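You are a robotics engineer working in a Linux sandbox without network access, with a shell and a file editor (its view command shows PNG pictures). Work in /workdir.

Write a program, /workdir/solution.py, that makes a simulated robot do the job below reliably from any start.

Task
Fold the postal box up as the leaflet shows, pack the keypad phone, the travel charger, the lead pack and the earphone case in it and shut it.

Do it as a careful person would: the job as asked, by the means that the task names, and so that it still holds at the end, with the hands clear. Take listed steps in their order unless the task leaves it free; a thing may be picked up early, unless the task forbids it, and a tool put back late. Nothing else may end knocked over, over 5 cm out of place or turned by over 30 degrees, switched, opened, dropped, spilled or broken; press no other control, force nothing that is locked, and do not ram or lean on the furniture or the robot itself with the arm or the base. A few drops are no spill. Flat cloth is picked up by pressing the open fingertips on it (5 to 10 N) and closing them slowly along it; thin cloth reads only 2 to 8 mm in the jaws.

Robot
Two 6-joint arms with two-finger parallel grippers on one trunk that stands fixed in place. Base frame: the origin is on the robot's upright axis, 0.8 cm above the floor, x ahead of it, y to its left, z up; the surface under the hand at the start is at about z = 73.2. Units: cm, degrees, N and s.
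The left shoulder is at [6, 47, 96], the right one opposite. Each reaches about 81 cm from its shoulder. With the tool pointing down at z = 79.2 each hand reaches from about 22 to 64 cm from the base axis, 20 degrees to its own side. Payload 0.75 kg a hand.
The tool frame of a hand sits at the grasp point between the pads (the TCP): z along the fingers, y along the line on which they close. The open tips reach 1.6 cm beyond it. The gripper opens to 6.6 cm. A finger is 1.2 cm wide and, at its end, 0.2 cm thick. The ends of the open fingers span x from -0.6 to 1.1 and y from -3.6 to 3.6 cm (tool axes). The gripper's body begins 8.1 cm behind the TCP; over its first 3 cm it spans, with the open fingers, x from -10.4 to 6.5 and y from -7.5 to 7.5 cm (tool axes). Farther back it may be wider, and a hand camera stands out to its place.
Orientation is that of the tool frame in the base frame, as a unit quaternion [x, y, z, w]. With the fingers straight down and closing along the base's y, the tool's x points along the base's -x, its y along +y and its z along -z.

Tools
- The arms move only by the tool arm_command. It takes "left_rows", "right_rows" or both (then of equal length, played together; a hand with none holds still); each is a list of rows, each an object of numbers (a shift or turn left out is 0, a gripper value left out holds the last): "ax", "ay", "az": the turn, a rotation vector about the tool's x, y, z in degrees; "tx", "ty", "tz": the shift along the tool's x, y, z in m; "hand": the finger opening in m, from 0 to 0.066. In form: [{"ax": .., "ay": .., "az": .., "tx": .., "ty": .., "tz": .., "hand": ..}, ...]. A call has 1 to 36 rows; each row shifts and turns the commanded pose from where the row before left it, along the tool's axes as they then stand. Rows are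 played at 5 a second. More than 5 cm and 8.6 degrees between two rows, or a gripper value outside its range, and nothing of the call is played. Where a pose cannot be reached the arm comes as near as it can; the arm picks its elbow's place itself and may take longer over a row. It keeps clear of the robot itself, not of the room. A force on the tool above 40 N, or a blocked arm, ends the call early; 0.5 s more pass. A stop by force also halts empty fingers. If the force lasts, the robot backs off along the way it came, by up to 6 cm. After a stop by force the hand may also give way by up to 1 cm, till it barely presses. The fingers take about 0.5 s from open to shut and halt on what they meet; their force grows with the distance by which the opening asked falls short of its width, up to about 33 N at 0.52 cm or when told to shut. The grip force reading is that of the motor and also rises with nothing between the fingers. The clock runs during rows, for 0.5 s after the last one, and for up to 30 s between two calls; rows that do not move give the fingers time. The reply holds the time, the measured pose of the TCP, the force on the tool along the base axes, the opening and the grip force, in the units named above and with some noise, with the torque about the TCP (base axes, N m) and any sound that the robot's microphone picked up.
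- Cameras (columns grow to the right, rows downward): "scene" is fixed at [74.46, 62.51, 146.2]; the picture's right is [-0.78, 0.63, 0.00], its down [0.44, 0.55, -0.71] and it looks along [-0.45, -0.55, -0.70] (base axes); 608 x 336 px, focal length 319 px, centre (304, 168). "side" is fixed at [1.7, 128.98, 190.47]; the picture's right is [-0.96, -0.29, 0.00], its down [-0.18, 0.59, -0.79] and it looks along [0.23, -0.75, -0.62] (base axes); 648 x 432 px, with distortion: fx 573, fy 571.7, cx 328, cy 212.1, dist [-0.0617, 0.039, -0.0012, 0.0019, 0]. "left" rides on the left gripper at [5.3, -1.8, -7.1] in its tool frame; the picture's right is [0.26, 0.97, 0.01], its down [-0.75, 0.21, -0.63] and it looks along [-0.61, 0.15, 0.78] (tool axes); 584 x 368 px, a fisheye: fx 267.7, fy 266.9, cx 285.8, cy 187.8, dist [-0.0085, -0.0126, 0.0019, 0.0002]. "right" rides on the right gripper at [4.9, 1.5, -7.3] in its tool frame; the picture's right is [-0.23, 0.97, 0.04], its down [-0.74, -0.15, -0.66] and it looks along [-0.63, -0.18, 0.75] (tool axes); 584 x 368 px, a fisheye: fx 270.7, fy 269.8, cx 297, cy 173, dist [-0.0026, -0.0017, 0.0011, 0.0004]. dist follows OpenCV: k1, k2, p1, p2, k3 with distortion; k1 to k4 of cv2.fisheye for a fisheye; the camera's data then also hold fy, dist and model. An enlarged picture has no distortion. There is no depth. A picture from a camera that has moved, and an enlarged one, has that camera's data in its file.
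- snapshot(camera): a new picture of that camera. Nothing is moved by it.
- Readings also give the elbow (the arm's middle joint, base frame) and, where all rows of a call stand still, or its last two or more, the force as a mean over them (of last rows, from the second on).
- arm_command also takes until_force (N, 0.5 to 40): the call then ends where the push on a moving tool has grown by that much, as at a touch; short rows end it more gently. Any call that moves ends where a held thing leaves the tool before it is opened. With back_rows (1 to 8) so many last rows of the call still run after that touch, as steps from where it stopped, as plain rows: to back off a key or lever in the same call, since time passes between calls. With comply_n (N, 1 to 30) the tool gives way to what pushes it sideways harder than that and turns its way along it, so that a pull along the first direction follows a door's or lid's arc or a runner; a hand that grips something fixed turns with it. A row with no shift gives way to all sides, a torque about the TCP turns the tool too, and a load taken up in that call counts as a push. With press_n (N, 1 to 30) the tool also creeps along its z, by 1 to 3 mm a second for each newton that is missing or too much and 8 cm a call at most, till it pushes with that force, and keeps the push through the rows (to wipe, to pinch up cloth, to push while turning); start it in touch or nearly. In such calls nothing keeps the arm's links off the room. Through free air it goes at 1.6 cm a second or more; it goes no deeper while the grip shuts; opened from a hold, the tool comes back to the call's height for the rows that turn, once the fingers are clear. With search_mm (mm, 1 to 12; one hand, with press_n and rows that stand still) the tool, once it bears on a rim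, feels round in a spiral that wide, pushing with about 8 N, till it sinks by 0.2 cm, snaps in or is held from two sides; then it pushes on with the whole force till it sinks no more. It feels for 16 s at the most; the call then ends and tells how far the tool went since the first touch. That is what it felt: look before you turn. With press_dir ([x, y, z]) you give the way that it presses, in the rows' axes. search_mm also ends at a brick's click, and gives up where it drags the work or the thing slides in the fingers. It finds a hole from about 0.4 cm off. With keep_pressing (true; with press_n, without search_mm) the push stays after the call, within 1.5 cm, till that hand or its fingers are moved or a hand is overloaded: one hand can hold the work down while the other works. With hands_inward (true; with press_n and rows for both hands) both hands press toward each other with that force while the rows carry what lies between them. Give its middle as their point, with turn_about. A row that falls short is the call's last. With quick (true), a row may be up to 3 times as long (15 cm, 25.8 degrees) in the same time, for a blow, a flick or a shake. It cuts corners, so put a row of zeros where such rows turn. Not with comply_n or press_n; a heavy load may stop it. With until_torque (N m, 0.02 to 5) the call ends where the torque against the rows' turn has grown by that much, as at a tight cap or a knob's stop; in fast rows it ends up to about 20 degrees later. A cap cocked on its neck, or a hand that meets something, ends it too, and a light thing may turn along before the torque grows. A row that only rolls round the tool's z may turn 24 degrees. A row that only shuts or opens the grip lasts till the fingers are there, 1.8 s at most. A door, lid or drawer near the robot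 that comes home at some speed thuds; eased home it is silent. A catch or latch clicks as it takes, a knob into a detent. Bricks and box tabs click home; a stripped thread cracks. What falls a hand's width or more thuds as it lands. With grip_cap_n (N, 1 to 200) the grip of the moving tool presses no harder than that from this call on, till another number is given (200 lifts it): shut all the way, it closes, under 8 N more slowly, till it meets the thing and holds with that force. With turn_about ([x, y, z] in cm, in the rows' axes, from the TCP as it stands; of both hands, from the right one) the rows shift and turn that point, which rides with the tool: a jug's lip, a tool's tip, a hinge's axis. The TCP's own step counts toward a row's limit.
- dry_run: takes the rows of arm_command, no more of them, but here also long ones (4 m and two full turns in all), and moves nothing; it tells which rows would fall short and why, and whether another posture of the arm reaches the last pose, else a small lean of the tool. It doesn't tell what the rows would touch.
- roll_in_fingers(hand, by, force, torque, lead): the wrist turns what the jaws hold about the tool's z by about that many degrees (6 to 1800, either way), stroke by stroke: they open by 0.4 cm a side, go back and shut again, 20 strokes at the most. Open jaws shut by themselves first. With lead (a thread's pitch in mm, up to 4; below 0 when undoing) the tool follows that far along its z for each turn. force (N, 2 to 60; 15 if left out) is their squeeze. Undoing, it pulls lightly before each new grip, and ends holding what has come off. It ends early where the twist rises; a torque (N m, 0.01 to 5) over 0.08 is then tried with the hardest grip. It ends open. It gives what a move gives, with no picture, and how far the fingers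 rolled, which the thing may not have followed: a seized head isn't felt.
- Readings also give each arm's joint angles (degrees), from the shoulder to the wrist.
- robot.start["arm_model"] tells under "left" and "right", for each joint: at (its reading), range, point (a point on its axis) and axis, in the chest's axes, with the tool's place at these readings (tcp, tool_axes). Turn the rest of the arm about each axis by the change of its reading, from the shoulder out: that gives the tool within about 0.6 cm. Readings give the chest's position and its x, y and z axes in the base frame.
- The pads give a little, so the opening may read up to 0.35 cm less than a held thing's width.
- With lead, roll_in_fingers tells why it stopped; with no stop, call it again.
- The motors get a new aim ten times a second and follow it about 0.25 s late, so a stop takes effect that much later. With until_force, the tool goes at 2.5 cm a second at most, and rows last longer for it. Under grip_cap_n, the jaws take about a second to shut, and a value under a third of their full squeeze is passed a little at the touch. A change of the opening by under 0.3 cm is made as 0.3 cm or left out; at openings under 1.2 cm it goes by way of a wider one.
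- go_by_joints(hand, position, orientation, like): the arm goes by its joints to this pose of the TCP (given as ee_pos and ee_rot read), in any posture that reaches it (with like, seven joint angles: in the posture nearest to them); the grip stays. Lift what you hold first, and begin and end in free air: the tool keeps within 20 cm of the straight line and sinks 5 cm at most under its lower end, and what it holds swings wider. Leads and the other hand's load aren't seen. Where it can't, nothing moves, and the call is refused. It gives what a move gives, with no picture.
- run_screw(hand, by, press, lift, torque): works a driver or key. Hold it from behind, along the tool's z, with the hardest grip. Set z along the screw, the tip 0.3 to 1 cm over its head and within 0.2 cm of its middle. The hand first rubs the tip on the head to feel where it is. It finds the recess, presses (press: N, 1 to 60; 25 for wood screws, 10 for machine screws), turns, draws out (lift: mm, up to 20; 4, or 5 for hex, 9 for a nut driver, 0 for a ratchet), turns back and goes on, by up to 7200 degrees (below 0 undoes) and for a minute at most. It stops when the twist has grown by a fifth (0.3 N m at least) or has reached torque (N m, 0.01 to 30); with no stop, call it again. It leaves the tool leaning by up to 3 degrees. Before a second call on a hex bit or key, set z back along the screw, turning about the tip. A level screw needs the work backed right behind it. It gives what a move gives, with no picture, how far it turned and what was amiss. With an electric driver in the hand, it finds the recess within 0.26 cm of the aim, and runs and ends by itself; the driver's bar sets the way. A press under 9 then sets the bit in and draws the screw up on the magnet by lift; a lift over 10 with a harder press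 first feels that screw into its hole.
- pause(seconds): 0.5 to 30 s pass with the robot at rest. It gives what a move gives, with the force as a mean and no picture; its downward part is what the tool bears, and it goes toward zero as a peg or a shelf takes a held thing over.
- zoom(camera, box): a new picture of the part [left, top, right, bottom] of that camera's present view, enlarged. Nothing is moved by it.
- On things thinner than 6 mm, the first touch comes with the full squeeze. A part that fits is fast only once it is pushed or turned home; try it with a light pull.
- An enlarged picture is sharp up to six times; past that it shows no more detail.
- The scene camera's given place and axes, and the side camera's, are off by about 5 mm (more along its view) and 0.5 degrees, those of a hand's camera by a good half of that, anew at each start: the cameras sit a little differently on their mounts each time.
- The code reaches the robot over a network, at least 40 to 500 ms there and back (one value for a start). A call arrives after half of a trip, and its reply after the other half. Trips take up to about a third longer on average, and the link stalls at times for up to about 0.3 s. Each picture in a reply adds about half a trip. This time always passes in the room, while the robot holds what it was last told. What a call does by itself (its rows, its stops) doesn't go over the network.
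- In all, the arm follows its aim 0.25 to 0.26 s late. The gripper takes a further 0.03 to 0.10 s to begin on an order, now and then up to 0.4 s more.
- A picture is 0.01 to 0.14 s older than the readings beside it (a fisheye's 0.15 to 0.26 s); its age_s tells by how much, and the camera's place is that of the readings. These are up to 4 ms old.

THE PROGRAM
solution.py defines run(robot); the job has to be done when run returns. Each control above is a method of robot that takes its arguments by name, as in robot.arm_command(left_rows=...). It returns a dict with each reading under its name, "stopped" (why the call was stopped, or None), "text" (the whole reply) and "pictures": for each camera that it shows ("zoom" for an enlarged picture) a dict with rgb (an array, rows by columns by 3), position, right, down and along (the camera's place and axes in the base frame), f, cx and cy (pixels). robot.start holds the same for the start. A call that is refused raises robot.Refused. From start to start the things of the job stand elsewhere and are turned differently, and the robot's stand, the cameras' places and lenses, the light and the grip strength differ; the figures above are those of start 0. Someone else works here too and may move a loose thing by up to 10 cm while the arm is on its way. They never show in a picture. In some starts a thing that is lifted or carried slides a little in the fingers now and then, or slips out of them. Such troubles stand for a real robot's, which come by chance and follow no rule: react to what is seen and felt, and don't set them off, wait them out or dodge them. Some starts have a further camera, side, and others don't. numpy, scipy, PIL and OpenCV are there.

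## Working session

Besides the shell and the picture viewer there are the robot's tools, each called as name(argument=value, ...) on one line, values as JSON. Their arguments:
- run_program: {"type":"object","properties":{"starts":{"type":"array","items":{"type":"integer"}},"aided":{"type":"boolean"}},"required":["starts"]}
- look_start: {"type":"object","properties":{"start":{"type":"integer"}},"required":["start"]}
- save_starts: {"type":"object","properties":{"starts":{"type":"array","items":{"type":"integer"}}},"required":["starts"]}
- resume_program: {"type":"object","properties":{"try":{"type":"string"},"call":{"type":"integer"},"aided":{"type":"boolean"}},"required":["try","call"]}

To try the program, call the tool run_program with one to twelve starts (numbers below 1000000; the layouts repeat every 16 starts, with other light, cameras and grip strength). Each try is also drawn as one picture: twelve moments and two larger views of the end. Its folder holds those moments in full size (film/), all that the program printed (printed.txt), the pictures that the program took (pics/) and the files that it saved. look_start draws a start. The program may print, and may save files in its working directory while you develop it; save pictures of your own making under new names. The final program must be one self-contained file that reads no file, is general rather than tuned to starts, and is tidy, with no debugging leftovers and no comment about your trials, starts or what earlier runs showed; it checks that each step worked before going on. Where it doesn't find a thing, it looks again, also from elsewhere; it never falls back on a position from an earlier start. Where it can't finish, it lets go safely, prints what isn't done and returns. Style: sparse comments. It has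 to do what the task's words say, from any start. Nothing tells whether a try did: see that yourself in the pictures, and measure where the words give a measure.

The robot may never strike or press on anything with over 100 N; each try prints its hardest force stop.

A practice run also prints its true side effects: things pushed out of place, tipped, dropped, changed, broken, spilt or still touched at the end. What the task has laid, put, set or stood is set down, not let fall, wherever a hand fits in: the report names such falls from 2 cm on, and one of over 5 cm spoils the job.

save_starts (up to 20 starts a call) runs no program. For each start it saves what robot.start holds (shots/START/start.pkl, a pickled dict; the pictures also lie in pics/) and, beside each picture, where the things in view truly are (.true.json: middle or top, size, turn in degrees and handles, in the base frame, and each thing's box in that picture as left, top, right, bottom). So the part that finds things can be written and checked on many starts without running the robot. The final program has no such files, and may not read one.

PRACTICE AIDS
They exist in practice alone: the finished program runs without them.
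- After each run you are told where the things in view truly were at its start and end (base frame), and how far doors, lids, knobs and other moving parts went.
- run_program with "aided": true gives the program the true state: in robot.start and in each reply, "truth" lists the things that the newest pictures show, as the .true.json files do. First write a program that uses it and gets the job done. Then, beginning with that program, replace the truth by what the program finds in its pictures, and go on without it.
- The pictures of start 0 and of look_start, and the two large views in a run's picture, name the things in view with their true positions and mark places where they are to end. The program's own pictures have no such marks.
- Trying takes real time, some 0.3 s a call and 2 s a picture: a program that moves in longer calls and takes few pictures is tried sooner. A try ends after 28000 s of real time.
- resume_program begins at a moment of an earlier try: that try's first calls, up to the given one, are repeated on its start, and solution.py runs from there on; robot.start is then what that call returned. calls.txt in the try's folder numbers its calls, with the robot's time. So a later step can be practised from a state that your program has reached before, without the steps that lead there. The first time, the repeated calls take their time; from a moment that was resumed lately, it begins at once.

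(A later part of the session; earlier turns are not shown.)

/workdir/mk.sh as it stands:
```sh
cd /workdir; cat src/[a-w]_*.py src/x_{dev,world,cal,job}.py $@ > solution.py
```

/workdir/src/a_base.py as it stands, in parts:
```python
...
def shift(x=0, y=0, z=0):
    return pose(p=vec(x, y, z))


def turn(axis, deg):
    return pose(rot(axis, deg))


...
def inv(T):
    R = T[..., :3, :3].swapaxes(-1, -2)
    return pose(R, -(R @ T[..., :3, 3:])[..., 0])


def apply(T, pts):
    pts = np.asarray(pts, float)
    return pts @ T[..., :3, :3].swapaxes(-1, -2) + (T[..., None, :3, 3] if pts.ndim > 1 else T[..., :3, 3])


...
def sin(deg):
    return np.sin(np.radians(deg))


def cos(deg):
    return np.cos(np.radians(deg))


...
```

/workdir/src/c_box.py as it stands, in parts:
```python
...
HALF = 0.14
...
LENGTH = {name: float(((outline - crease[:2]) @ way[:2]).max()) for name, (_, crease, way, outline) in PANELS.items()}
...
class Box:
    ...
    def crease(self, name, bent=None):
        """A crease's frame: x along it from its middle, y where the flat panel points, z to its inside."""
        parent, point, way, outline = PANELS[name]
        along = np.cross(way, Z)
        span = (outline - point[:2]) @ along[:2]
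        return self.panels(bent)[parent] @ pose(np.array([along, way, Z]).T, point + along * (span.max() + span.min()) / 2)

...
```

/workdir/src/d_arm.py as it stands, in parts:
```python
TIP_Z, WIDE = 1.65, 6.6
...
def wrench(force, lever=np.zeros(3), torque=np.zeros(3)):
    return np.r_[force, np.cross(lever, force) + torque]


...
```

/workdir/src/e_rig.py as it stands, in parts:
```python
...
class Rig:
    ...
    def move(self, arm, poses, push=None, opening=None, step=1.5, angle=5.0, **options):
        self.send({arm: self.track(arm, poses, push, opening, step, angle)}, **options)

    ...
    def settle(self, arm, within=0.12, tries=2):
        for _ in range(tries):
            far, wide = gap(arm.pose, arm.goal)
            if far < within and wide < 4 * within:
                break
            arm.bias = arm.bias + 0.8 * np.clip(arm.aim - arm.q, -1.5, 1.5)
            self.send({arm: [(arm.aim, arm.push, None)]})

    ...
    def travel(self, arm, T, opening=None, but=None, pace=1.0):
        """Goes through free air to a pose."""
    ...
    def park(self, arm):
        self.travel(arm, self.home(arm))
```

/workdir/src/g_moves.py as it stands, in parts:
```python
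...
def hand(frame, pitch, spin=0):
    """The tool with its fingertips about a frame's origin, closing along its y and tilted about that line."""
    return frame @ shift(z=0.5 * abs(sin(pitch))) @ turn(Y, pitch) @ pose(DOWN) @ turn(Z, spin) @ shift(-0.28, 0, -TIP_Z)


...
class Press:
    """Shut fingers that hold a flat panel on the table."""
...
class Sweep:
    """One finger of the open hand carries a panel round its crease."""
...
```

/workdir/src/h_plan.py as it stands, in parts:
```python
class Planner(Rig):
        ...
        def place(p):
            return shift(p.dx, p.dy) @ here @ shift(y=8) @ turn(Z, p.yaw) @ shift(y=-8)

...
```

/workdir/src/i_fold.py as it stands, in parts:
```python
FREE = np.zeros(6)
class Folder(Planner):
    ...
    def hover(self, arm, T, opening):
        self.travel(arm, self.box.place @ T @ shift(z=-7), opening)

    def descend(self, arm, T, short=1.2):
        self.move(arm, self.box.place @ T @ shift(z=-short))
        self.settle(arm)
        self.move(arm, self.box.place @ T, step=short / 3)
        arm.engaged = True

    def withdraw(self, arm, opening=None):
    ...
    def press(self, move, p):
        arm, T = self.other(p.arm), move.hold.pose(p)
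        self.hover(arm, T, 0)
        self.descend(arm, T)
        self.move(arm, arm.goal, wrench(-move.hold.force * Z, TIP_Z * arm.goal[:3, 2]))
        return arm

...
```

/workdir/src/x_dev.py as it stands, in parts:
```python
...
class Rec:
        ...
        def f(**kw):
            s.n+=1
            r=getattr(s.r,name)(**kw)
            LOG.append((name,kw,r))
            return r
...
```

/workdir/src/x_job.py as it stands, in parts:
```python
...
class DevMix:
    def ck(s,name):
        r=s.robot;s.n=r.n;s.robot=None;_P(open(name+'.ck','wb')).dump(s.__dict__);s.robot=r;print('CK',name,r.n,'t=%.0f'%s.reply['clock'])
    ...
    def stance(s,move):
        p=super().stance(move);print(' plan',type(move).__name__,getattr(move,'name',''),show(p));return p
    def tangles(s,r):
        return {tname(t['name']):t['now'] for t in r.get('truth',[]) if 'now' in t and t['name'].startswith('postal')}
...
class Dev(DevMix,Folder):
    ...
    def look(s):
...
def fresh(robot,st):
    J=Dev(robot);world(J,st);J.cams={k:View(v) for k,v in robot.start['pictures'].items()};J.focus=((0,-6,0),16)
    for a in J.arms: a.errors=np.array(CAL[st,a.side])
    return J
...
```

run_program(starts=[12], aided=true)

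```text
start 12: the program ran to its end; ended at 107 s after 59 calls; force stops 0; side effects: none; picture: runs/026_start12/film.png
truly, at the start (base frame, cm): postal box middle [42.2, -2.1, 73.6], turned -176.0 degrees; keypad phone middle [43.6, 25.2, 74.2], turned 86.0 degrees; postal box inside top [42.2, -2.2, 73.7], turned -176.0 degrees; travel charger middle [47.7, -45.6, 74.5], turned 55.0 degrees; lead pack middle [63.3, 21.8, 74.5], turned -115.0 degrees; earphone case middle [59.1, -34.2, 74.4], turned -70.0 degrees; postal box lid middle [43.5, -23.7, 73.6], turned to 0.0 degrees (shut 90.0, open 0.0); postal box right lid wing middle [31.0, -24.8, 73.6], turned to 0.0 degrees (shut 90.0, open 0.0); postal box back wall middle [42.9, -13.2, 73.6], turned to -0.0 degrees (shut 90.0, open 0.0); postal box lid flap middle [44.2, -33.9, 73.6], turned to 0.0 degrees (shut 90.0, open 0.0); postal box right back ear middle [29.3, -13.9, 73.6], turned to 0.0 degrees (shut 90.0, open 0.0); postal box left lid wing middle [56.1, -23.3, 73.6], turned to 0.0 degrees (shut 90.0, open 0.0); postal box left back ear middle [56.5, -12.3, 73.6], turned to 0.0 degrees (shut 90.0, open 0.0); postal box right side middle [28.6, -2.9, 73.6], turned to 0.0 degrees (shut 90.0, open 0.0); postal box right front ear middle [27.9, 8.3, 73.6], turned to -0.0 degrees (shut 90.0, open 0.0); postal box wall top middle [41.3, 11.8, 73.6], turned to -0.0 degrees (shut 90.0, open 0.0)
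truly, at the end (base frame, cm): postal box middle [41.8, -2.0, 73.6], turned -176.0 degrees; keypad phone middle [43.6, 25.2, 74.2], turned 86.0 degrees; postal box inside top [41.8, -2.1, 73.7], turned -176.0 degrees; travel charger middle [47.7, -45.6, 74.5], turned 55.0 degrees; lead pack middle [63.3, 21.8, 74.5], turned -115.0 degrees; earphone case middle [59.1, -34.2, 74.4], turned -70.0 degrees; postal box back wall middle [42.7, -13.1, 73.6], turned to -0.0 degrees (shut 90.0, open 0.0); postal box right side middle [28.2, -3.0, 73.6], turned to 0.0 degrees (shut 90.0, open 0.0); postal box right front ear middle [27.4, 8.2, 73.7], turned to 3.5 degrees (shut 90.0, open 0.0); postal box left back ear middle [56.2, -12.0, 73.6], turned to 0.0 degrees (shut 90.0, open 0.0); postal box left side middle [55.4, -0.9, 73.6], turned to 0.0 degrees (shut 90.0, open 0.0); postal box lid middle [43.5, -23.6, 73.6], turned to 0.0 degrees (shut 90.0, open 0.0); postal box front wall middle [41.0, 9.1, 73.6], turned to 0.0 degrees (shut 90.0, open 0.0); postal box right back ear middle [29.1, -14.0, 73.6], turned to 0.0 degrees (shut 90.0, open 0.0); postal box wall top middle [40.8, 11.9, 73.6], turned to 0.0 degrees (shut 90.0, open 0.0); postal box inner wall middle [40.6, 14.6, 73.6], turned to 0.0 degrees (shut 90.0, open 0.0)
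truly, parts that move: postal box lid turns from 90 (shut) to 0 (open) degrees: 0 at the start, 0 to 0 on the way, 0 at the end; postal box right lid wing turns from 90 (shut) to 0 (open) degrees: 0 at the start, 0 to 0 on the way, 0 at the end; postal box back wall turns from 90 (shut) to 0 (open) degrees: -0 at the start, -0 to -0 on the way, -0 at the end; postal box lid flap turns from 90 (shut) to 0 (open) degrees: 0 at the start, 0 to 0 on the way, 0 at the end; postal box right back ear turns from 90 (shut) to 0 (open) degrees: 0 at the start, 0 to 0 on the way, 0 at the end; postal box left lid wing turns from 90 (shut) to 0 (open) degrees: 0 at the start, 0 to 0 on the way, 0 at the end; postal box left back ear turns from 90 (shut) to 0 (open) degrees: 0 at the start, 0 to 0 on the way, 0 at the end; postal box right side turns from 90 (shut) to 0 (open) degrees: 0 at the start, 0 to 0.1 on the way, 0 at the end
 plan Flip front ear+ pitch=-4.7 spin=0.0 fault=0.0 score=0.0 left
  look [  42.2   -2.1 -176.6] 
    front ear+ 0/0 e [ 0.1 -0.3 -0. ] w 6.03  box [0.  0.2 0. ] 0 0 
    front ear+ 0/0 e [ 0.7 -0.  -1.8] w 0.0  box [-0.5  1.1  0. ] -1 0 
  look [  41.9   -1.6 -176.8] 
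CK a 11 t=21
 plan Raise  along=0.0 pitch=0.8 lean=-10.6 last_lean=-9.4 spin=0.0 hx=0.5 hy=1.9 hturn=25.0 hlean=-7.3 hpitch=7.4 fault=0.0 score=0.0 left
  look [  41.9   -1.6 -176.8] 
    front ear+ 22/2 e [-0.2 -0.6 -0.6] w 6.61  box [-0.  -0.1  0. ] 0 0 
    front ear+ 44/19 e [-0.1 -1.  -0.7] w 6.61  box [-0.  -0.3  0. ] 1 0 
    front ear+ 66/4 e [ 0.2  0.3 -0.1] w 6.61  box [-0.  -0.3  0. ] 1 0 
    front ear+ 66/4 side+ 0/0 e [ 0.   0.3 -0. ] w 6.61  box [-0.  -0.3  0. ] 1 0 
    front ear+ 66/4 side+ 45/0 e [-1.1 -0.4 -0.4] w 0.0  box [-0.  -0.3  0. ] 1 0 
    front ear+ 66/4 side+ 18/0 e [-0.   0.2 -0.1] w 0.0  box [-0.  -0.3  0. ] 1 0 
  look [  41.9   -1.8 -175.6] front ear+=4
CK b 35 t=65
 plan Sweep side+ along=0.4 pitch=21.8 lean=-10.3 last_lean=-7.5 spin=180.0 hx=-1.6 hy=3.2 hturn=69.7 hlean=-9.0 hpitch=24.0 fault=0.0 score=0.1 left
  look [  41.8   -1.9 -175.6] front ear+=4
    side+ 23/0 e [-2.5 -0.6  0.4] w 6.61  box [-0.  -0.1  0. ] 0 0 
    side+ 52/0 e [-3.  -1.   0.4] w 6.61  box [-0.  -0.1  0. ] 0 0 
    side+ 82/0 e [-4.  -1.5  0.7] w 6.61  box [-0.  -0.1  0. ] 0 0 
    side+ 111/0 e [-4.6 -2.3  0.2] w 6.61  box [-0.  -0.1  0. ] 0 0 
    side+ 140/0 e [-3.5 -2.5 -0.7] w 6.61  box [-0.  -0.1  0. ] 0 0 
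    side+ 163/0 e [-2.5 -2.3 -1. ] w 6.58  box [-0.  -0.1  0. ] 0 0 
    side+ 89/0 e [-0.   0.1  0. ] w 6.61  box [-0.  -0.1  0. ] 0 0 
  look [  41.8   -2.  -175.7] front ear+=4
CK c 59 t=107
```

```bash
cd /workdir; grep -l "ear" old/e*.py; for r in runs/0{07,08,09,10,11,12,13,14}*; do echo == $r; head -c 1500 $r/printed.txt; done; ls runs/010*
```

```text
old/e11.py
old/e7.py
old/e8.py
old/e9.py
== runs/007_start12
joint left [ 53.51   0.32 113.96   0.51  65.22 -35.71]
joint right [49.36 40.42 76.67  0.66 36.53 -0.89]
R aim [-2.99 -0.01  1.5 ] is [-3.04 -0.09  1.37] [3.4 3.7 0.5] {} [[42.2, -2.1, 73.6], -176.0, 0]
R aim [-2.99 -0.01  0.8 ] is [-3.03 -0.05  1.05] [-2.7 -2.9  4. ] {} [[42.2, -2.1, 73.6], -176.0, 0]
R aim [-2.99 -0.01  0.4 ] is [-3.08 -0.07  0.64] [-2.6 -4.   3.3] {} [[42.2, -2.1, 73.6], -176.0, 0]
R aim [-2.99 -0.01 -0.  ] is [-3.13 -0.1   0.42] [-3.2 -5.4  4. ] {} [[42.2, -2.1, 73.6], -176.0, 0]
R aim [-2.99 -0.01 -0.4 ] is [-3.23 -0.23  0.38] [-5.5 -6.1  8.6] {} [[42.3, -2.0, 73.6], -176.0, 0]
R aim [-2.99 -0.01 -0.8 ] is [-3.29 -0.31  0.39] [ -9.1 -10.7  12.2] {} [[42.4, -1.9, 73.6], -177.0, 0]
R aim [-2.99 -0.01 -1.2 ] is [-3.46 -0.47  0.38] [ -8.9 -10.5  14.5] {} [[42.5, -1.7, 73.6], -177.0, 0]
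R aim [-2.99 -0.01 -1.6 ] is [-3.61 -0.64  0.38] [ -8.6 -10.8  17.4] {} [[42.7, -1.5, 73.6], -177.0, 0]
joint left [ 63.88  26.67 102.05  19.44  28.72 -36.1 ]
!! None ["left hand out of reach, approached as far as the arm can: row 4 (row 4: the arm would meet the robot's body; short by 0.5 cm and 0.0 degrees)"]
!! None ["left hand out of reach, approached as far as the arm can: row 1 (row 1: the arm would meet the robot's body; short by 0.5 cm and 0.0 degrees)"]
!! None ["left hand out of reach, approached as far as the arm can: row 1 (row 1: the arm would meet the robot's body; short by 0.6 cm and 0.0 degrees)"]
L aim [16.79 -3.    1.2 ] is [16.68 -2.92  1.87] [-0.9  1.9  3.6== runs/008_start12
joint left [ 50.71   2.54 111.19   0.52  65.77 -18.51]
joint right [47.71 40.74 77.89  2.41 30.02 -3.82]
R aim [-4.99 -0.01  1.5 ] is [-5.2  -0.18  1.58] [2.6 3.1 1.7] {} [[42.2, -2.1, 73.6], -176.0, 0]
R aim [-4.99 -0.01  0.3 ] is [-5.11 -0.15  0.63] [-2.  -2.8  4.1] {} [[42.2, -2.1, 73.6], -176.0, 0]
R aim [-4.99 -0.01  0.3 ] is [-5.05 -0.07  0.43] [1.9 1.1 5.7] {} [[42.2, -2.1, 73.6], -176.0, 0]
R aim [-4.99 -0.01  0.3 ] is [-5.01 -0.04  0.41] [5.3 6.2 7.2] {} [[42.2, -2.1, 73.6], -176.0, 0]
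R aim [-4.99 -0.01  0.3 ] is [-4.99 -0.04  0.39] [ 9.4 12.  11.7] {} [[42.2, -2.1, 73.6], -176.0, 0]
joint left [64.86 28.62 95.77  8.63 41.32 64.24]
L aim [16.99 -4.    1.2 ] is [16.92 -4.03  1.11] [ 1.7 -2.3  3.9] {} [[42.1, -2.1, 73.6], -176.0, 0]
L aim [16.99 -4.    0.3 ] is [17.01 -4.21  0.19] [-1.8  3.7  3.3] {} [[42.1, -2.1, 73.6], -176.0, 0]
L aim [16.99 -4.   -0.2 ] is [17.06 -4.32 -0.39] [-3.3  6.7  3.2] {} [[42.1, -2.1, 73.6], -176.0, 0]
L aim [16.49 -4.   -0.2 ] is [16.65 -4.21 -0.37] [-9.2  6.8  5.7] {} [[42.2, -2.1, 73.6], -176.0, 0]
L aim [16.53 -4.    0.1 ] is [16.65 -4.21 -0.36] [-2.2 -5.9 -7.3] {} [[42.2, -2.1, 73.6], -176.0, 0]
L aim [16.5 -4.   0.5] is [16.66 -4.21 -0.01] [-0.3 -8.6 -8.2] {'right side': 4.1} [[42.2, -2.1, 73.6], -176.0, 0]
L aim [16.43 -4.    1.  ] is [15.16 -4.65  0.64] [ 1.  -1.2 -5.7] {'right side': 1.3} [[42.2, -2.1, 73.6], -176.0, 0]
L aim [16.29 -4.    1.5 ] is [15.13 -4.61  1.24] [-0.2 -0.2 -5.5] {'right side': 1.3} [[42.2, -2.1, 73.6], -176.== runs/009_start12
joint left [ 50.71   2.54 111.19   0.52  65.77 -18.51]
joint right [47.71 40.74 77.89  2.41 30.02 -3.82]
R aim [-4.99 -0.01  1.5 ] is [-5.16 -0.14  1.49] [-1.3 -3.5  2. ] {}
R aim [-4.99 -0.01  0.3 ] is [-5.17 -0.11  0.63] [-3.3 -3.2  4. ] {}
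R aim [-4.99 -0.01  0.3 ] is [-4.98 -0.    0.42] [ 2.9  2.2 13.1] {}
joint left [64.86 28.62 95.77  8.63 41.32 64.24]
L aim [16.99 -4.    1.2 ] is [16.96 -4.08  1.05] [ 2.  -1.2  2. ] {}
L aim [16.99 -4.   -0.05] is [17.01 -4.39 -0.25] [-3.4  7.1  3.4] {}
L aim [16.49 -4.   -0.05] is [16.47 -4.27 -0.19] [-14.8   8.5   4.4] {}
L aim [16.39 -4.    1.2 ] is [13.01 -5.21  1.07] [ 0.7  0.9 -6.3] {'right side': 1.0}
L aim [15.89 -4.    2.5 ] is [13.56 -5.    2.25] [-0.4  1.5 -6.3] {'right side': 1.0}
L aim [17.79 -4.    2.  ] is [17.83 -4.08  1.85] [  5.4 -10.1  -5. ] {'right side': 1.0}
L aim [17.79 -4.   -1.  ] is [17.93 -4.18 -0.97] [-3.7  7.6  4.4] {'right side': 1.0}
L aim [14.49 -4.    2.  ] is [14.64 -4.15  1.66] [-0.7 -0.6 -6. ] {'right side': 1.1}
L aim [16.99 -4.    2.  ] is [16.95 -4.05  1.79] [  5.4 -10.3  -5.6] {'right side': 1.1}
L aim [12.99 -4.    2.  ] is [13.07 -4.13  1.9 ] [-6.6  8.8  2.9] {'right side': 1.1}
L aim [16.99 -4.    2.  ] is [16.86 -4.05  1.76] [ 5.5 -9.1 -6.3] {'right side': 1.1}
L aim [11.99 -4.    2.  ] is [12.14 -4.06  1.95] [-6.7  9.7  3.4] {'right side': 1.1}
L aim [16.99 -4.    2.  ] is [16.96 -3.99  1.81] [ 6.4 -9.5 -5.5] {'right side': 1.1}
L aim [10.99 -4.    2.  ] is [11.24 -4.02  1.84] [-7.   8.6  3.== runs/010_start12
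joint left [ 50.71   2.54 111.19   0.52  65.77 -18.51]
joint right [45.29 42.79 76.11  6.3  24.93 -9.29]
joint left [ 69.83  36.01  80.57 -15.21  54.68  -7.95]
L aim [16.59 -2.    1.2 ] is [16.54 -2.08  0.88] [ 2.8 -4.7  0.4] {}
L aim [16.59 -2.   -0.1 ] is [16.58 -2.06  0.07] [0.7 1.6 3.3] {}
L aim [16.04 -2.   -0.1 ] is [16.07 -2.23 -0.1 ] [-9.5  5.7  3.5] {}
L aim [15.99 -2.    0.6 ] is [16.07 -2.24  0.1 ] [-7.2 -1.4 -7.6] {'right side': 2.3}
L aim [15.89 -2.    1.2 ] is [16.02 -2.24  0.68] [-5.1 -4.1 -9.1] {'right side': 9.2}
L aim [15.39 -2.    2.  ] is [14.32 -2.64  1.78] [ 0.   1.6 -6.3] {}
L aim [16.59 -2.    2.  ] is [16.79 -2.    1.8 ] [  4.2 -12.9  -5.2] {}
L aim [16.59 -2.    0.  ] is [16.85 -1.94  0.27] [ 0.  -1.8  4.1] {}
L aim [14.49 -2.    2.5 ] is [14.82 -2.27  2.09] [-1.8  0.1 -4.7] {}
L aim [16.99 -2.    2.5 ] is [17.11 -2.19  2.36] [ 3.9 -8.4 -4.8] {}
L aim [12.99 -2.    2.5 ] is [13.23 -2.16  2.47] [-5.9 11.4  1.9] {}
L aim [16.99 -2.    2.5 ] is [17.07 -2.13  2.28] [  5.1 -12.4  -5.5] {}
L aim [11.99 -2.    2.5 ] is [12.32 -2.1   2.48] [-6.3 12.4  2.9] {}
L aim [16.99 -2.    2.5 ] is [17.09 -2.09  2.36] [  5.4 -13.4  -4.8] {}
L aim [10.99 -2.01  2.5 ] is [11.27 -2.04  2.48] [-5.9 11.4  2.7] {}
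L aim [16.99 -2.    2.5 ] is [17.09 -2.03  2.31] [  6.1 -12.2  -5. ] {}
L aim [ 9.99 -2.01  2.5 ] is [10.32 -1.99  2.56] [-6.1 12.   2.8] {}
L aim [16.99 -2.    2.5 ] is [17.09 -2.    2.35] [  5.4 -12.1  -5.1] {}
L aim [ 8.99 -2.01  2.5 ] is [ 9.48 -1.94  2.58] [-7== runs/011_start12
joint left [ 50.71   2.54 111.19   0.52  65.77 -18.51]
joint right [45.29 42.79 76.11  6.3  24.93 -9.29]
joint left [ 69.83  36.01  80.57 -15.21  54.68  -7.95]
L aim [16.59 -2.    1.2 ] is [16.58 -2.22  0.75] [ 2.2 -7.8 -1.3] {}
L aim [16.59 -2.   -0.1 ] is [16.61 -2.03  0.17] [0.5 0.7 3.3] {}
L aim [16.04 -2.   -0.14] is [15.88 -2.29 -0.05] [-12.8  11.8   4.1] {}
arc aim [15.74 -2.    1.68] is [12.46 -3.32  1.69] [ 0.6 -0.6 -5.5] {}
arc aim [14.89 -2.    3.16] is [12.47 -3.33  2.9 ] [-1.2 -0.4 -6.2] {}
arc aim [13.58 -2.    4.25] is [11.94 -3.16  3.84] [-0.9  0.8 -6.8] {}
L aim [16.89 -2.    4.5 ] is [17.02 -2.12  4.41] [  4.8 -12.7  -4.5] {}
L aim [16.89 -2.    0.2 ] is [17.08 -2.03  0.61] [ 0.6 -3.   4. ] {}
L aim [14.49 -2.    2.5 ] is [14.82 -2.3   2.3 ] [-1.8  0.1 -4.7] {}
L aim [16.99 -2.    2.5 ] is [17.13 -2.13  2.49] [  4.8 -12.7  -5. ] {}
L aim [12.99 -2.    2.5 ] is [13.25 -2.18  2.58] [-6.  10.5  2.5] {}
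L aim [16.99 -2.    2.5 ] is [17.13 -2.1   2.46] [  5.6 -12.2  -5.3] {}
L aim [11.99 -2.    2.5 ] is [12.38 -2.1   2.59] [-6.  11.1  2. ] {}
L aim [16.99 -2.    2.5 ] is [17.11 -2.1   2.46] [  5.8 -12.9  -4.8] {}
L aim [10.99 -2.01  2.5 ] is [11.29 -2.04  2.54] [-7.1 12.2  2. ] {}
L aim [16.99 -2.    2.5 ] is [17.08 -2.11  2.32] [  5.1 -13.   -5.1] {}
L aim [ 9.99 -2.01  2.5 ] is [10.32 -2.04  2.58] [-7.7 12.5  2.4] {}
L aim [16.99 -2.    2.5 ] is [17.09 -2.17  2.29] [  5.2 -13.4  -5.1] {}
/workdir/runs/011_start12 True ['.link', 'solution.py', 'printed.txt', 'pi== runs/012_start12
joint left [ 50.71   2.54 111.19   0.52  65.77 -18.51]
joint right [ 40.82  37.38  86.58  14.37  20.61 -20.69]
({}, [[41.0, -2.2, 73.6], -176.0, 0]) [-6.65  5.03  0.52]
({}, [[40.9, -2.3, 73.6], -176.0, 0])
joint left [ 69.48  31.31  88.97 -13.43  51.45  -8.43]
L aim [16.49  1.2 ] is [16.22  1.31] Flat 0.8 3.0 {}
L aim [15.59 -1.5 ] is [15.71 -1.36] Flat -0.4 4.5 {}
L aim [15.39 -1.5 ] is [15.65 -1.37] Flat -3.7 6.0 {}
L aim [15.29 -0.5 ] is [15.55 -0.92] Flat -3.9 -9.2 {'right side': 5.4}
L aim [14.99  0.5 ] is [15.29 -0.26] Flat -4.0 -10.8 {'right side': 13.4}
L aim [14.39  1.5 ] is [14.84  0.7 ] Flat -4.0 -9.7 {'right side': 25.3}
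L aim [16.99  1.5 ] is [16.81  1.41] Flat 0.5 -5.2 {'right side': 9.0}
L aim [13.49  2.5 ] is [14.52  1.66] Flat -1.6 -11.3 {'right side': 35.6}
L aim [13.99  2.5 ] is [14.44  1.8 ] Flat -0.1 -10.7 {'right side': 37.4}
L aim [14.99  2.5 ] is [15.15  2.13] Flat 0.2 -8.7 {'right side': 28.8}
L aim [15.99  2.5 ] is [15.8   2.46] Flat 0.7 -5.0 {'right side': 14.8}
L aim [13.99  2.5 ] is [13.96  2.72] Flat -0.1 2.8 {'right side': 14.8}
L aim [12.99  2.5 ] is [13.    2.62] Flat -0.2 2.5 {'right side': 14.8}
L aim [11.99  2.5 ] is [12.03  2.66] Flat -0.2 2.2 {'right side': 14.8}
L aim [12.99  2.5 ] is [12.87  2.5 ] Flat 0.6 -5.9 {'right side': 14.8}
L aim [13.99  2.5 ] is [13.83  2.48] Flat 0.6 -4.7 {'right side': 14.8}
L aim [15.99  2.5 ] is [15.75  2.55] Flat 0.6 -5.2 {'right side': 14.8}
L aim [11.99  2.5 ] is [12.02  2.63] Flat -0.2 2.2 {'right side== runs/013_start12
joint left [ 35.  64.  32.  21.  68. -55.]
 piv [-1.39464087  0.5901912 ] edge [5.21527135 0.55774041] 6.61 0.1  |[42.2, -2.1, 73.6] -176.0 0
 piv [-1.37721998  0.10276934] edge [5.23251628 0.04392946] 6.61 0.0  |[42.2, -2.1, 73.6] -177.0 0
 piv [-1.28484039  0.06179273] edge [5.29431412 0.16692076] 6.58 0.0  |[42.2, -2.1, 73.6] -177.0 0
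CK a 7
 piv [-1.22638533  0.06751275] edge [4.74138858 0.15116562] 5.97 0.0  |[42.3, -1.9, 73.6] -177.0 0
10 piv [-1.17483185  0.11113865] edge [4.39264116 1.21237919] 5.68 0.1  |[42.3, -1.9, 73.6] -177.0 0
20 piv [-1.13422147  0.15439854] edge [3.85434028 1.96619325] 5.31 0.0  |[42.3, -1.9, 73.6] -177.0 0
30 piv [-1.09445827  0.17908603] edge [3.24715048 2.57632174] 4.96 0.0  |[42.4, -1.9, 73.6] -177.0 0
40 piv [-0.79352132  0.21545546] edge [2.80179423 3.1006902 ] 4.61 0.0  |[42.6, -2.0, 73.6] -177.0 0
40 piv [-0.67706717  0.23001072] edge [2.37547054 2.68904588] 3.92 0.1  |[42.7, -2.0, 73.6] -177.0 0
40 piv [-0.51202318  0.227929  ] edge [1.70004235 2.00890214] 2.84 0.0  |[42.7, -1.9, 73.6] -177.0 0
40 piv [-0.31919889  0.20719959] edge [1.10786245 1.35233273] 1.83 0.1  |[42.8, -1.9, 73.6] -177.0 0
free piv [-3.25634136  8.36699779] edge [ 2.91755038 10.55445848] 6.55 0.1  |[41.8, -1.9, 73.6] -176.0 0
CK b 19
== runs/014_start12
joint left [ 35.  75.  11.  22.  81. -51.]
!! None ['left hand out of reach, approached as far as the arm can: row 14 (row 14: joint 2 at its end (1 is at the shoulder); short by 0.9 cm and 2.0 degrees)']
!! None ['left hand out of reach, approached as far as the arm can: row 3 (row 3: joint 2 at its end (1 is at the shoulder); short by 0.8 cm and 0.0 degrees)']
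 piv [-2.0002414  1.2234986] edge [4.59184827 0.73807459] 6.61 0.1  |[42.2, -2.1, 73.6] -176.0 0
 piv [-1.92547341  0.52371237] edge [4.60868831 0.07532205] 6.55 0.0  |[42.3, -2.1, 73.6] -177.0 0
!! None ['left hand out of reach, approached as far as the arm can: row 3 (row 3: joint 2 at its end (1 is at the shoulder); short by 0.9 cm and 2.0 degrees)']
 piv [-1.98253579  0.37923344] edge [4.6206739  0.07986744] 6.61 0.0  |[42.3, -2.1, 73.6] -177.0 0
CK a 7
 piv [-1.66463742  0.36128158] edge [4.18803976 0.06842641] 5.86 0.1  |[42.1, -1.9, 73.6] -176.0 0
2 piv [-0.89370219  0.07337209] edge [5.01569691 0.39671252] 5.92 1.3  |[42.6, -2.0, 73.6] -177.0 0
10 piv [-0.25144962  0.10865378] edge [5.30970744 1.10044708] 5.65 0.6  |[43.0, -2.3, 73.6] -178.0 0
20 piv [0.08918169 0.13419301] edge [5.14159346 1.86297122] 5.34 0.0  |[43.3, -2.6, 73.6] -178.0 0
30 piv [0.42107102 0.17587416] edge [4.84343154 2.54688448] 5.02 0.0  |[43.6, -2.9, 73.6] -179.0 0
40 piv [1.69402596 0.32193402] edge [4.98901316 3.1837822 ] 4.38 0.1  |[44.1, -2.9, 73.6] -180.0 0
40 piv [1.71862877 0.3397856 ] edge [4.71224862 2.97407573] 4.0 0.1  |[44.1,calls.txt
film
film.png
log.pkl
pics
printed.txt
solution.py
```

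```bash
cd /workdir; for r in runs/0{18,19,20,21}*; do echo == $r; head -c 1300 $r/printed.txt; done; cat old/e9.py | head -40; echo; cut -c1-150 runs/025*/printed.txt | head -24
```

```text
== runs/018_start12
joint left [ 51.   3. 111.   1.  66. -19.]
joint right [46. 31. 93.  3. 35. -6.]
 |[40.4, -2.3, 73.6] -176.0 0
joint right [ 31.   2. 116.   0.  61. -19.]
CK a 11
joint left [ 70.  34.  92. -14.  37.  -7.]
!! None ["left hand out of reach, approached as far as the arm can: row 3 (row 3: the arm would meet the robot's body; short by 1.2 cm and 0.0 degrees)"]
!! None ["left hand out of reach, approached as far as the arm can: row 1 (row 1: the arm would meet the robot's body; short by 1.0 cm and 0.0 degrees)"]
!! None ["left hand out of reach, approached as far as the arm can: row 1 (row 1: the arm would meet the robot's body; short by 0.3 cm and 0.0 degrees)"]
 piv [-1.    3.86] edge [5.41 2.23] 6.61 0.0  |[40.4, -2.3, 73.6] -176.0 0
!! None ["left hand out of reach, approached as far as the arm can: row 1 (row 1: the arm would meet the robot's body; short by 1.0 cm and 2.0 degrees)"]
 piv [-1.    3.86] edge [5.41 2.23] 6.61 0.0  |[40.4, -2.3, 73.6] -176.0 0
-12 piv [-0.63  3.71] edge [4.94 2.47] 5.71 0.1  |[40.4, -2.3, 73.6] -176.0 0
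-5 piv [-0.73  3.99] edge [4.63 3.4 ] 5.39 0.0  |[40.4, -2.3, 73.6] -176.0 0
0 piv [-0.85  3.95] edge [4.14 3.79] 4.99 0.1  |[40.4, -2.3, 73.6] -176.0 0
5 piv [-1.1   3.97] edge [3.38 4.18] 4.49 0.0  |[40.4, -2.3, 73.6] -176.0 0
10 piv [-1.31  3.92] == runs/019_start12
joint left [ 67.  38.  80.  -2.  52. -17.]
 piv [-1.39  0.08] edge [ 5.19 -0.6 ] 6.61 0.0  |[40.4, -2.3, 73.6] -176.0 0
 piv [-1.39  0.05] edge [ 5.19 -0.62] 6.61 0.0  |[40.4, -2.3, 73.6] -176.0 0
-6 piv [-0.83  0.04] edge [ 4.86 -0.48] 5.71 3.3 side+=1 |[40.4, -2.3, 73.6] -176.0 0
-3 piv [-0.49  0.08] edge [ 4.88 -0.18] 5.37 1.3 side+=2 |[40.4, -2.3, 73.6] -176.0 0
0 piv [-0.27  0.08] edge [4.83 0.11] 5.1 4.8 side+=5 |[40.4, -2.3, 73.6] -176.0 0
5 piv [0.17 0.06] edge [4.85 0.47] 4.7 6.2 side+=9 |[40.6, -2.3, 73.6] -177.0 0
10 piv [0.2 0.1] edge [4.74 0.9 ] 4.61 19.1 side+=14 |[40.6, -2.3, 73.6] -177.0 0
15 piv [1.23 0.09] edge [4.32 0.89] 3.19 0.1  |[41.2, -2.5, 73.6] -177.0 0
20 piv [1.26 0.1 ] edge [3.48 0.87] 2.35 0.0  |[41.1, -2.5, 73.6] -177.0 0
25 piv [1.26 0.1 ] edge [2.64 0.7 ] 1.51 0.1  |[41.1, -2.5, 73.6] -177.0 0
30 piv [1.32 0.1 ] edge [2.01 0.47] 0.78 0.0  |[41.1, -2.5, 73.6] -177.0 0
free piv [1.54 0.57] edge [8.   1.75] 6.58 0.1  |[43.7, -3.0, 73.6] -180.0 0
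CK b 28
joint left [56. 29. 96.  3. 51. 56.]
 piv [-0.06  0.15] edge [ 6.54 -0.23] 6.61 0.4  |[43.7, -3.0, 73.6] -180.0 0
 piv [-0.06  0.14] edge [ 6.54 -0.24] 6.61 0.6  |[43.7, -3.0, 73.6] -180.0 0
-4 piv [0.38 0.07] edge [ 6.53 -0.22] 6.15 1.9  |[43.7, -3.0, 73.6] -180.0 0
2 piv [0.42 0.05] edge [6.44 0.31]== runs/020_start12
joint left [58. 33. 89.  3. 54. 59.]
 piv [-0.39  0.87] edge [6.15 0.47] 6.55 0.1  |[44.5, -5.0, 73.6] -178.0 0
 piv [-0.39  0.2 ] edge [ 6.14 -0.2 ] 6.55 0.1  |[44.5, -5.0, 73.6] -178.0 0
 piv [-0.34  0.15] edge [ 6.15 -0.21] 6.5 0.0  |[44.5, -5.0, 73.6] -178.0 0
 piv [0.06 0.05] edge [ 5.77 -0.21] 5.71 6.7  |[44.5, -4.8, 73.6] -179.0 0
0 piv [0.04 0.05] edge [5.75 0.19] 5.71 6.3 front ear+=4 |[44.5, -4.8, 73.6] -178.0 0
4 piv [0.03 0.03] edge [5.72 0.54] 5.71 6.5 front ear+=7 |[44.6, -4.7, 73.6] -178.0 0
8 piv [0.02 0.06] edge [5.66 0.95] 5.71 6.7 front ear+=11 |[44.5, -4.9, 73.6] -179.0 0
12 piv [-0.01  0.07] edge [5.56 1.34] 5.71 7.2 front ear+=15 |[44.5, -4.9, 73.6] -179.0 0
18 piv [0.01 0.08] edge [5.43 1.89] 5.71 7.0 front ear+=21 |[44.6, -5.0, 73.6] -179.0 0
25 piv [-0.05  0.11] edge [5.13 2.5 ] 5.71 6.9 front ear+=27 |[44.7, -5.1, 73.6] -178.0 0
32 piv [-0.07  0.11] edge [4.81 3.07] 5.71 6.9 front ear+=34 |[44.7, -5.3, 73.6] -178.0 0
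40 piv [-0.03  0.13] edge [4.8  3.18] 5.71 7.0 front ear+=35 |[44.7, -5.4, 73.6] -179.0 0
48 piv [-0.01  0.22] edge [4.36 3.79] 5.65 4.6 front ear+=42 |[42.9, -3.8, 73.6] 180.0 0
CK d 62
Traceback (most recent call last):
joint left [63. 49. 71. -8. 78. 67.]
free piv [1.82 6.36] edge [8.18 8.16] 6.61 0.0 front ear+=15 |[43.7, -5.7, 73.6] 178.0 0
joint right [ 36.  14. 120.  11.  26. -23.]
('max', array([ 2.7, -4.8, -5.8])) piv [-3.76  3.74] edge [2.84 3.51] 6.61 0.1 front ear+=59 |[43.5, -5.8, 73.6] 178.0 0
set piv [-1.08  0.26] edge [5.53 0.15] 6.61 0.1 front ear+=27 |[43.5, -5.8, 73.6] 178.0 0
('max', array([ 2.6, -4.4, -7.4])) piv [-6.32  4.32] edge [0.29 4.12] 6.61 0.1 front ear+=86 |[43.5, -5.8, 73.6] 178.0 0
set piv [-1.1   0.21] edge [5.51 0.12] 6.61 0.0 front ear+=46 |[43.5, -5.8, 73.6] 178.0 0
('max', array([ 3.6, -6.8, -8.4])) piv [-8.73  4.19] edge [-2.13  3.89] 6.61 0.0 front ear+=118 |[43.5, -5.8, 73.6] 178.0 0
set piv [-1.49  1.75] edge [5.12 1.61] 6.61 0.1 front ear+=59 |[43.5, -5.8, 73.6] 178.0 0
('max', array([ 3.3, -6.4, -9.6])) piv [-10.38   2.67] edge [-3.78  2.34] 6.61 0.0 front ear+=148 |[43.5, -5.8, 73.6] 178.0 0
set piv [-3.12  3.74] edge [3.49 3.68] 6.61 0.2 front ear+=79 |[43.5, -5.8, 73.6] 178.0 0
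('max', array([  3.2,  -5.9, -10. ])) piv [-10.77   0.85] edge [-4.17  0.62] 6.61 0.7 front ear+=172 |[43.5, -5.8, 73.6] 178.0 0
set piv [-5.09  4.54] edge [1.52 4.49] 6.61 0.1 front ear+=96 |[43.5, -5.8, 73.6] 178.0 0
CK e 94
5 front ear+=96 |[43.5, -5.8, 73.6] 178.0 0
30 frondef run(robot):
    robot=Rec(robot); m=M.load(robot,'020_start12/d')
    L,R=m.A['left'],m.A['right']
    try:
        m.tb()
        F=Fold(m,L,'front ear+',-13,0,1);H=F.H
        m.joint(L,H(20,6.6,-.5,1.5),push=(0,0,0),hand=6.6,grip_cap_n=200);m.up(L,5);F.st('free')
        hold(m,R,aim(50,20,0),4,16)
        F.upd()
        m.go(L,H(0,6.6,7.5,5,1),H(0,6.6,7.5,.5,1));m.trim(L,1)
        for th in (60,90,120,150,172):
            t0=m.angles['front ear+']
            m.go(L,*[F.arc(t,5.84) for t in np.linspace(max(t0-15,5),th,8)],step=.7)
            f=F.servo(L.goal);F.st(('max',f))
            m.go(L,*[F.arc(t,5.84) for t in np.linspace(th,max(th-90,12),8)],step=1,push=(0,0,0));F.st('set')
        m.zoom('scene',m.P(10,-5,0),12)
        m.up(L);m.ck('e')
        for t in (5,30):
            m.tr(robot.pause(seconds=t));print(t,m.ang())
    finally:
        robot.save()

('flap', 8, 14, 0, 1, 0, 2, 6.6) piv [-1.81  0.07] edge [ 4.21 -0.22] 6.03 7.0  |[42.2, -2.3, 73.6] -176.0 0
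 piv [-1.77  0.1 ] edge [ 4.23 -0.06] 6.0 6.2 flap=2 |[42.2, -2.3, 73.6] -176.0 0
 piv [-1.49  0.2 ] edge [0.22 0.96] 1.88 0.1  |[42.0, -3.2, 73.6] -177.0 0
["right joints allow a turn about the tool's z of: [120.0, -220.0]"]
free  |[42.0, -3.4, 73.6] -177.0 0
('flap', 5, 14, 0, 1, 0, 2, 6.6) piv [-1.7   0.05] edge [ 4.23 -0.22] 5.94 7.1  |[42.0, -3.4, 73.6] -176.0 0
 piv [-1.69  0.09] edge [ 4.22 -0.08] 5.92 6.5 flap=2 |[42.0, -3.4, 73.6] -176.0 0
 piv [-1.48  0.19] edge [0.6  1.12] 2.29 0.3  |[42.0, -4.1, 73.6] -176.0 0
["right joints allow a turn about the tool's z of: [120.0, -220.0]"]
free  |[42.0, -4.2, 73.6] -176.0 0
('flap', 8, 14, 0, 0, 0, 2, 6.6) piv [-1.75  0.06] edge [ 4.28 -0.18] 6.03 5.8  |[42.0, -4.3, 73.6] -176.0 0
 piv [-1.75  0.1 ] edge [ 4.25 -0.03] 6.0 5.4 flap=2 |[42.0, -4.3, 73.6] -176.0 0
 piv [-0.72  0.46] edge [0.7  1.12] 1.57 0.0 flap=1 |[41.9, -4.9, 73.6] -176.0 0
["right joints allow a turn about the tool's z of: [120.0, -220.0]"]
free flap=1 |[41.9, -4.9, 73.6] -176.0 0
('flap', 8, 14, 4, 1, 0, 2, 6.6) piv [-1.87  0.08] edge [ 4.5  -0.21] 6.38 5.2 flap=1 |[41.9, -5.0, 73.6] -176.0 0
 piv [-1.07  0.11] edge [ 4.2  -0.14] 5.28 3.1  |[42.1, -3.8, 73.6] -177.0 0
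 piv [-0.88  0.19] edge [0.75 0.87] 1.77 0.0  |[41.9, -4.1, 73.6] -177.0 0
["right joints allow a turn about the tool's z of: [120.0, -220.0]"]
free  |[41.9, -4.2, 73.6] -177.0 0
('flap', 8, 14, 0, 1, 0, 2, 5.1) piv [-0.15  0.05] edge [ 4.22 -0.22] 4.38 6.6  |[41.8, -4.4, 73.6] -177.0 0
 piv [-0.08  0.1 ] edge [ 4.2  -0.09] 4.29 4.1 flap=1 |[41.8, -4.4, 73.6] -177.0 0
 piv [0.12 0.17] edge [1.48 0.76] 1.48 0.1  |[41.9, -4.7, 73.6] -177.0 0
["right joints allow a turn about the tool's z of: [120.0, -220.0]"]
```

```bash
cd /workdir; cat > /tmp/m.py <<'E'
def lift(J,a,name,lean,N,follow=0,T=4,press=3,top=24,along=0,pitch=0,spin=180,dstep=2):
    J.look();C=J.box.place@J.box.crease(name);L=LENGTH[name]
    def H(y,z,ln): return hand(C@shift(along,y,z+.17*max(-sin(ln),0))@turn(X,ln)@shift(y=-WIDE/2),pitch,spin)
    def W(T_,y,z,fy,fz): return wrench(C[:3,:3]@(0,fy,fz),apply(C,(along,y,z))-T_[:3,3])
    def go(y,z,ln,fy,fz,**k): T_=H(y,z,ln);J.move(a,T_,W(T_,y,z,fy,fz),**k)
    def tip(): return apply(inv(C)@a.pose,(.28,3.3 if spin==0 else -3.3,1.65))[1:]
    J.travel(a,H(L+.8,2,lean),WIDE);a.bias=FREE;J.settle(a)
    go(L+.5,-.14,lean,0,-press,step=.5)
    go(L,-.14,lean,-N,-press,step=.2);out=['%.2f,%.2f'%tuple(tip())]
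    for th in np.arange(dstep,top+1,dstep):
        t=T*min(th/5,1)
        go(L*cos(th)+.14*sin(th),L*sin(th)-.14*cos(th),lean+follow*th,-N*cos(th)-t*sin(th),-N*sin(th)+t*cos(th),step=.1)
        A=J.tangles(J.reply)[name];out.append('%.0f(%.2f,%.2f)'%(A,*tip()))
        if tip()[1]>.3+L*sin(A): break
    print('LIFT',name,lean,N,follow,' '.join(out))
    J.move(a,a.goal,FREE);J.move(a,H(L+1,3.5,lean))
    return A>top-6
def main(robot):
    J=fresh(robot,12);L,R=J.arms;J.focus=((0,22,0),14)
    T=hand(shift(0,16,HALF)@turn(Z,180),0)
    J.park(L);J.hover(R,T,WIDE);J.descend(R,T);J.move(R,R.goal,wrench(-7*Z));J.move(R,shift(0,16)@R.goal,wrench(-7*Z+2.8*Y),step=1);J.withdraw(R);J.park(R);J.look()
    mv=Sweep(J.box,'flap',30,Press((-7,0,7),(16,18,20),30));p=J.stance(mv);J.press(mv,p);J.ck('a')
    for v in ((0,6),(0,12),(-15,6),(-15,12),(-30,6),(-30,12),(-5,18)):
        if lift(J,R,'flap',*v,spin=p.spin): break
E
bash mk.sh /tmp/m.py
```

```text
(no output)
```

run_program(starts=[12], aided=true)

```text
start 12: the program ran to its end; ended at 60 s after 44 calls; force stops 0; side effects: post box lid is still touched; post box flap is still touched; picture: runs/027_start12/film.png
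truly, at the start (base frame, cm): postal box middle [42.2, -2.1, 73.6], turned -176.0 degrees; keypad phone middle [43.6, 25.2, 74.2], turned 86.0 degrees; postal box inside top [42.2, -2.2, 73.7], turned -176.0 degrees; travel charger middle [47.7, -45.6, 74.5], turned 55.0 degrees; lead pack middle [63.3, 21.8, 74.5], turned -115.0 degrees; earphone case middle [59.1, -34.2, 74.4], turned -70.0 degrees; postal box lid middle [43.5, -23.7, 73.6], turned to 0.0 degrees (shut 90.0, open 0.0); postal box right lid wing middle [31.0, -24.8, 73.6], turned to 0.0 degrees (shut 90.0, open 0.0); postal box back wall middle [42.9, -13.2, 73.6], turned to -0.0 degrees (shut 90.0, open 0.0); postal box lid flap middle [44.2, -33.9, 73.6], turned to 0.0 degrees (shut 90.0, open 0.0); postal box right back ear middle [29.3, -13.9, 73.6], turned to 0.0 degrees (shut 90.0, open 0.0); postal box left lid wing middle [56.1, -23.3, 73.6], turned to 0.0 degrees (shut 90.0, open 0.0); postal box left back ear middle [56.5, -12.3, 73.6], turned to 0.0 degrees (shut 90.0, open 0.0); postal box right side middle [28.6, -2.9, 73.6], turned to 0.0 degrees (shut 90.0, open 0.0); postal box right front ear middle [27.9, 8.3, 73.6], turned to -0.0 degrees (shut 90.0, open 0.0); postal box wall top middle [41.3, 11.8, 73.6], turned to -0.0 degrees (shut 90.0, open 0.0)
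truly, at the end (base frame, cm): postal box middle [42.4, 10.7, 73.6], turned -175.0 degrees; keypad phone middle [42.9, 32.6, 74.2], turned 97.0 degrees; postal box inside top [42.4, 10.5, 73.7], turned -175.0 degrees; travel charger middle [47.7, -45.6, 74.5], turned 55.0 degrees; lead pack middle [63.3, 21.8, 74.5], turned -115.0 degrees; earphone case middle [59.1, -34.2, 74.4], turned -70.0 degrees; postal box lid flap middle [45.1, -21.1, 73.6], turned to 0.1 degrees (shut 90.0, open 0.0); postal box lid middle [44.2, -10.9, 73.6], turned to 0.0 degrees (shut 90.0, open 0.0); postal box back wall middle [43.3, -0.4, 73.6], turned to -0.0 degrees (shut 90.0, open 0.0); postal box right lid wing middle [31.7, -12.3, 73.6], turned to 0.1 degrees (shut 90.0, open 0.0); postal box right back ear middle [29.8, -1.5, 73.6], turned to 0.0 degrees (shut 90.0, open 0.0); postal box left lid wing middle [56.8, -10.2, 73.6], turned to 0.1 degrees (shut 90.0, open 0.0); postal box left back ear middle [56.9, 0.8, 73.6], turned to 0.0 degrees (shut 90.0, open 0.0); postal box right side middle [28.8, 9.5, 73.6], turned to 0.0 degrees (shut 90.0, open 0.0); postal box left side middle [55.9, 11.9, 73.6], turned to 0.0 degrees (shut 90.0, open 0.0); postal box front wall middle [41.4, 21.8, 73.6], turned to 0.0 degrees (shut 90.0, open 0.0)
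truly, parts that move: postal box lid turns from 90 (shut) to 0 (open) degrees: 0 at the start, 0 to 0 on the way, 0 at the end; postal box right lid wing turns from 90 (shut) to 0 (open) degrees: 0 at the start, 0 to 0.1 on the way, 0.1 at the end; postal box back wall turns from 90 (shut) to 0 (open) degrees: -0 at the start, -0 to -0 on the way, -0 at the end; postal box lid flap turns from 90 (shut) to 0 (open) degrees: 0 at the start, 0 to 15.3 on the way, 0.1 at the end; postal box right back ear turns from 90 (shut) to 0 (open) degrees: 0 at the start, 0 to 0 on the way, 0 at the end; postal box left lid wing turns from 90 (shut) to 0 (open) degrees: 0 at the start, 0 to 0.1 on the way, 0.1 at the end; postal box left back ear turns from 90 (shut) to 0 (open) degrees: 0 at the start, 0 to 0 on the way, 0 at the end; postal box right side turns from 90 (shut) to 0 (open) degrees: 0 at the start, 0 to 0 on the way, 0 at the end
  look [  42.8    9.7 -175.5] 
 plan Sweep flap along=-2.0 pitch=-5.5 lean=-11.0 last_lean=-10.4 spin=180.0 hx=2.9 hy=18.4 hturn=-93.0 hlean=-14.0 hpitch=19.0 fault=0.0 score=0.1 right
CK a 18 t=31
  look [  42.7    9.9 -175.6] 
LIFT flap 0 6 0 3.86,-0.08 -0(3.85,-0.06) 0(3.86,-0.06) 1(3.86,0.02) 3(3.80,0.17) 4(3.79,0.23) 6(3.75,0.38) 8(3.73,0.49) 9(3.73,0.56) 11(3.70,0.68) 14(3.65,0.89) 14(3.63,0.95) 15(3.62,1.03)
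  look [  42.4   10.3 -175.2] 
Traceback (most recent call last):
  File "solution.py", line 1068, in go
    def go(y,z,ln,fy,fz,**k): T_=H(y,z,ln);J.move(a,T_,W(T_,y,z,fy,fz),**k)
                                           ~~~~~~^^^^^^^^^^^^^^^^^^^^^^^^^^
  File "solution.py", line 509, in move
    self.send({arm: self.track(arm, poses, push, opening, step, angle)}, **options)
    ~~~~~~~~~^^^^^^^^^^^^^^^^^^^^^^^^^^^^^^^^^^^^^^^^^^^^^^^^^^^^^^^^^^^^^^^^^^^^^^
  File "solution.py", line 492, in send
    raise Failed('a move ended early: ' + (self.reply['stopped'] or 'out of reach'))
<run_path>.Failed: a move ended early: stopped in row 7 (right hand): the arm was blocked (hand on something outside); the commanded pose is now the measured one
```

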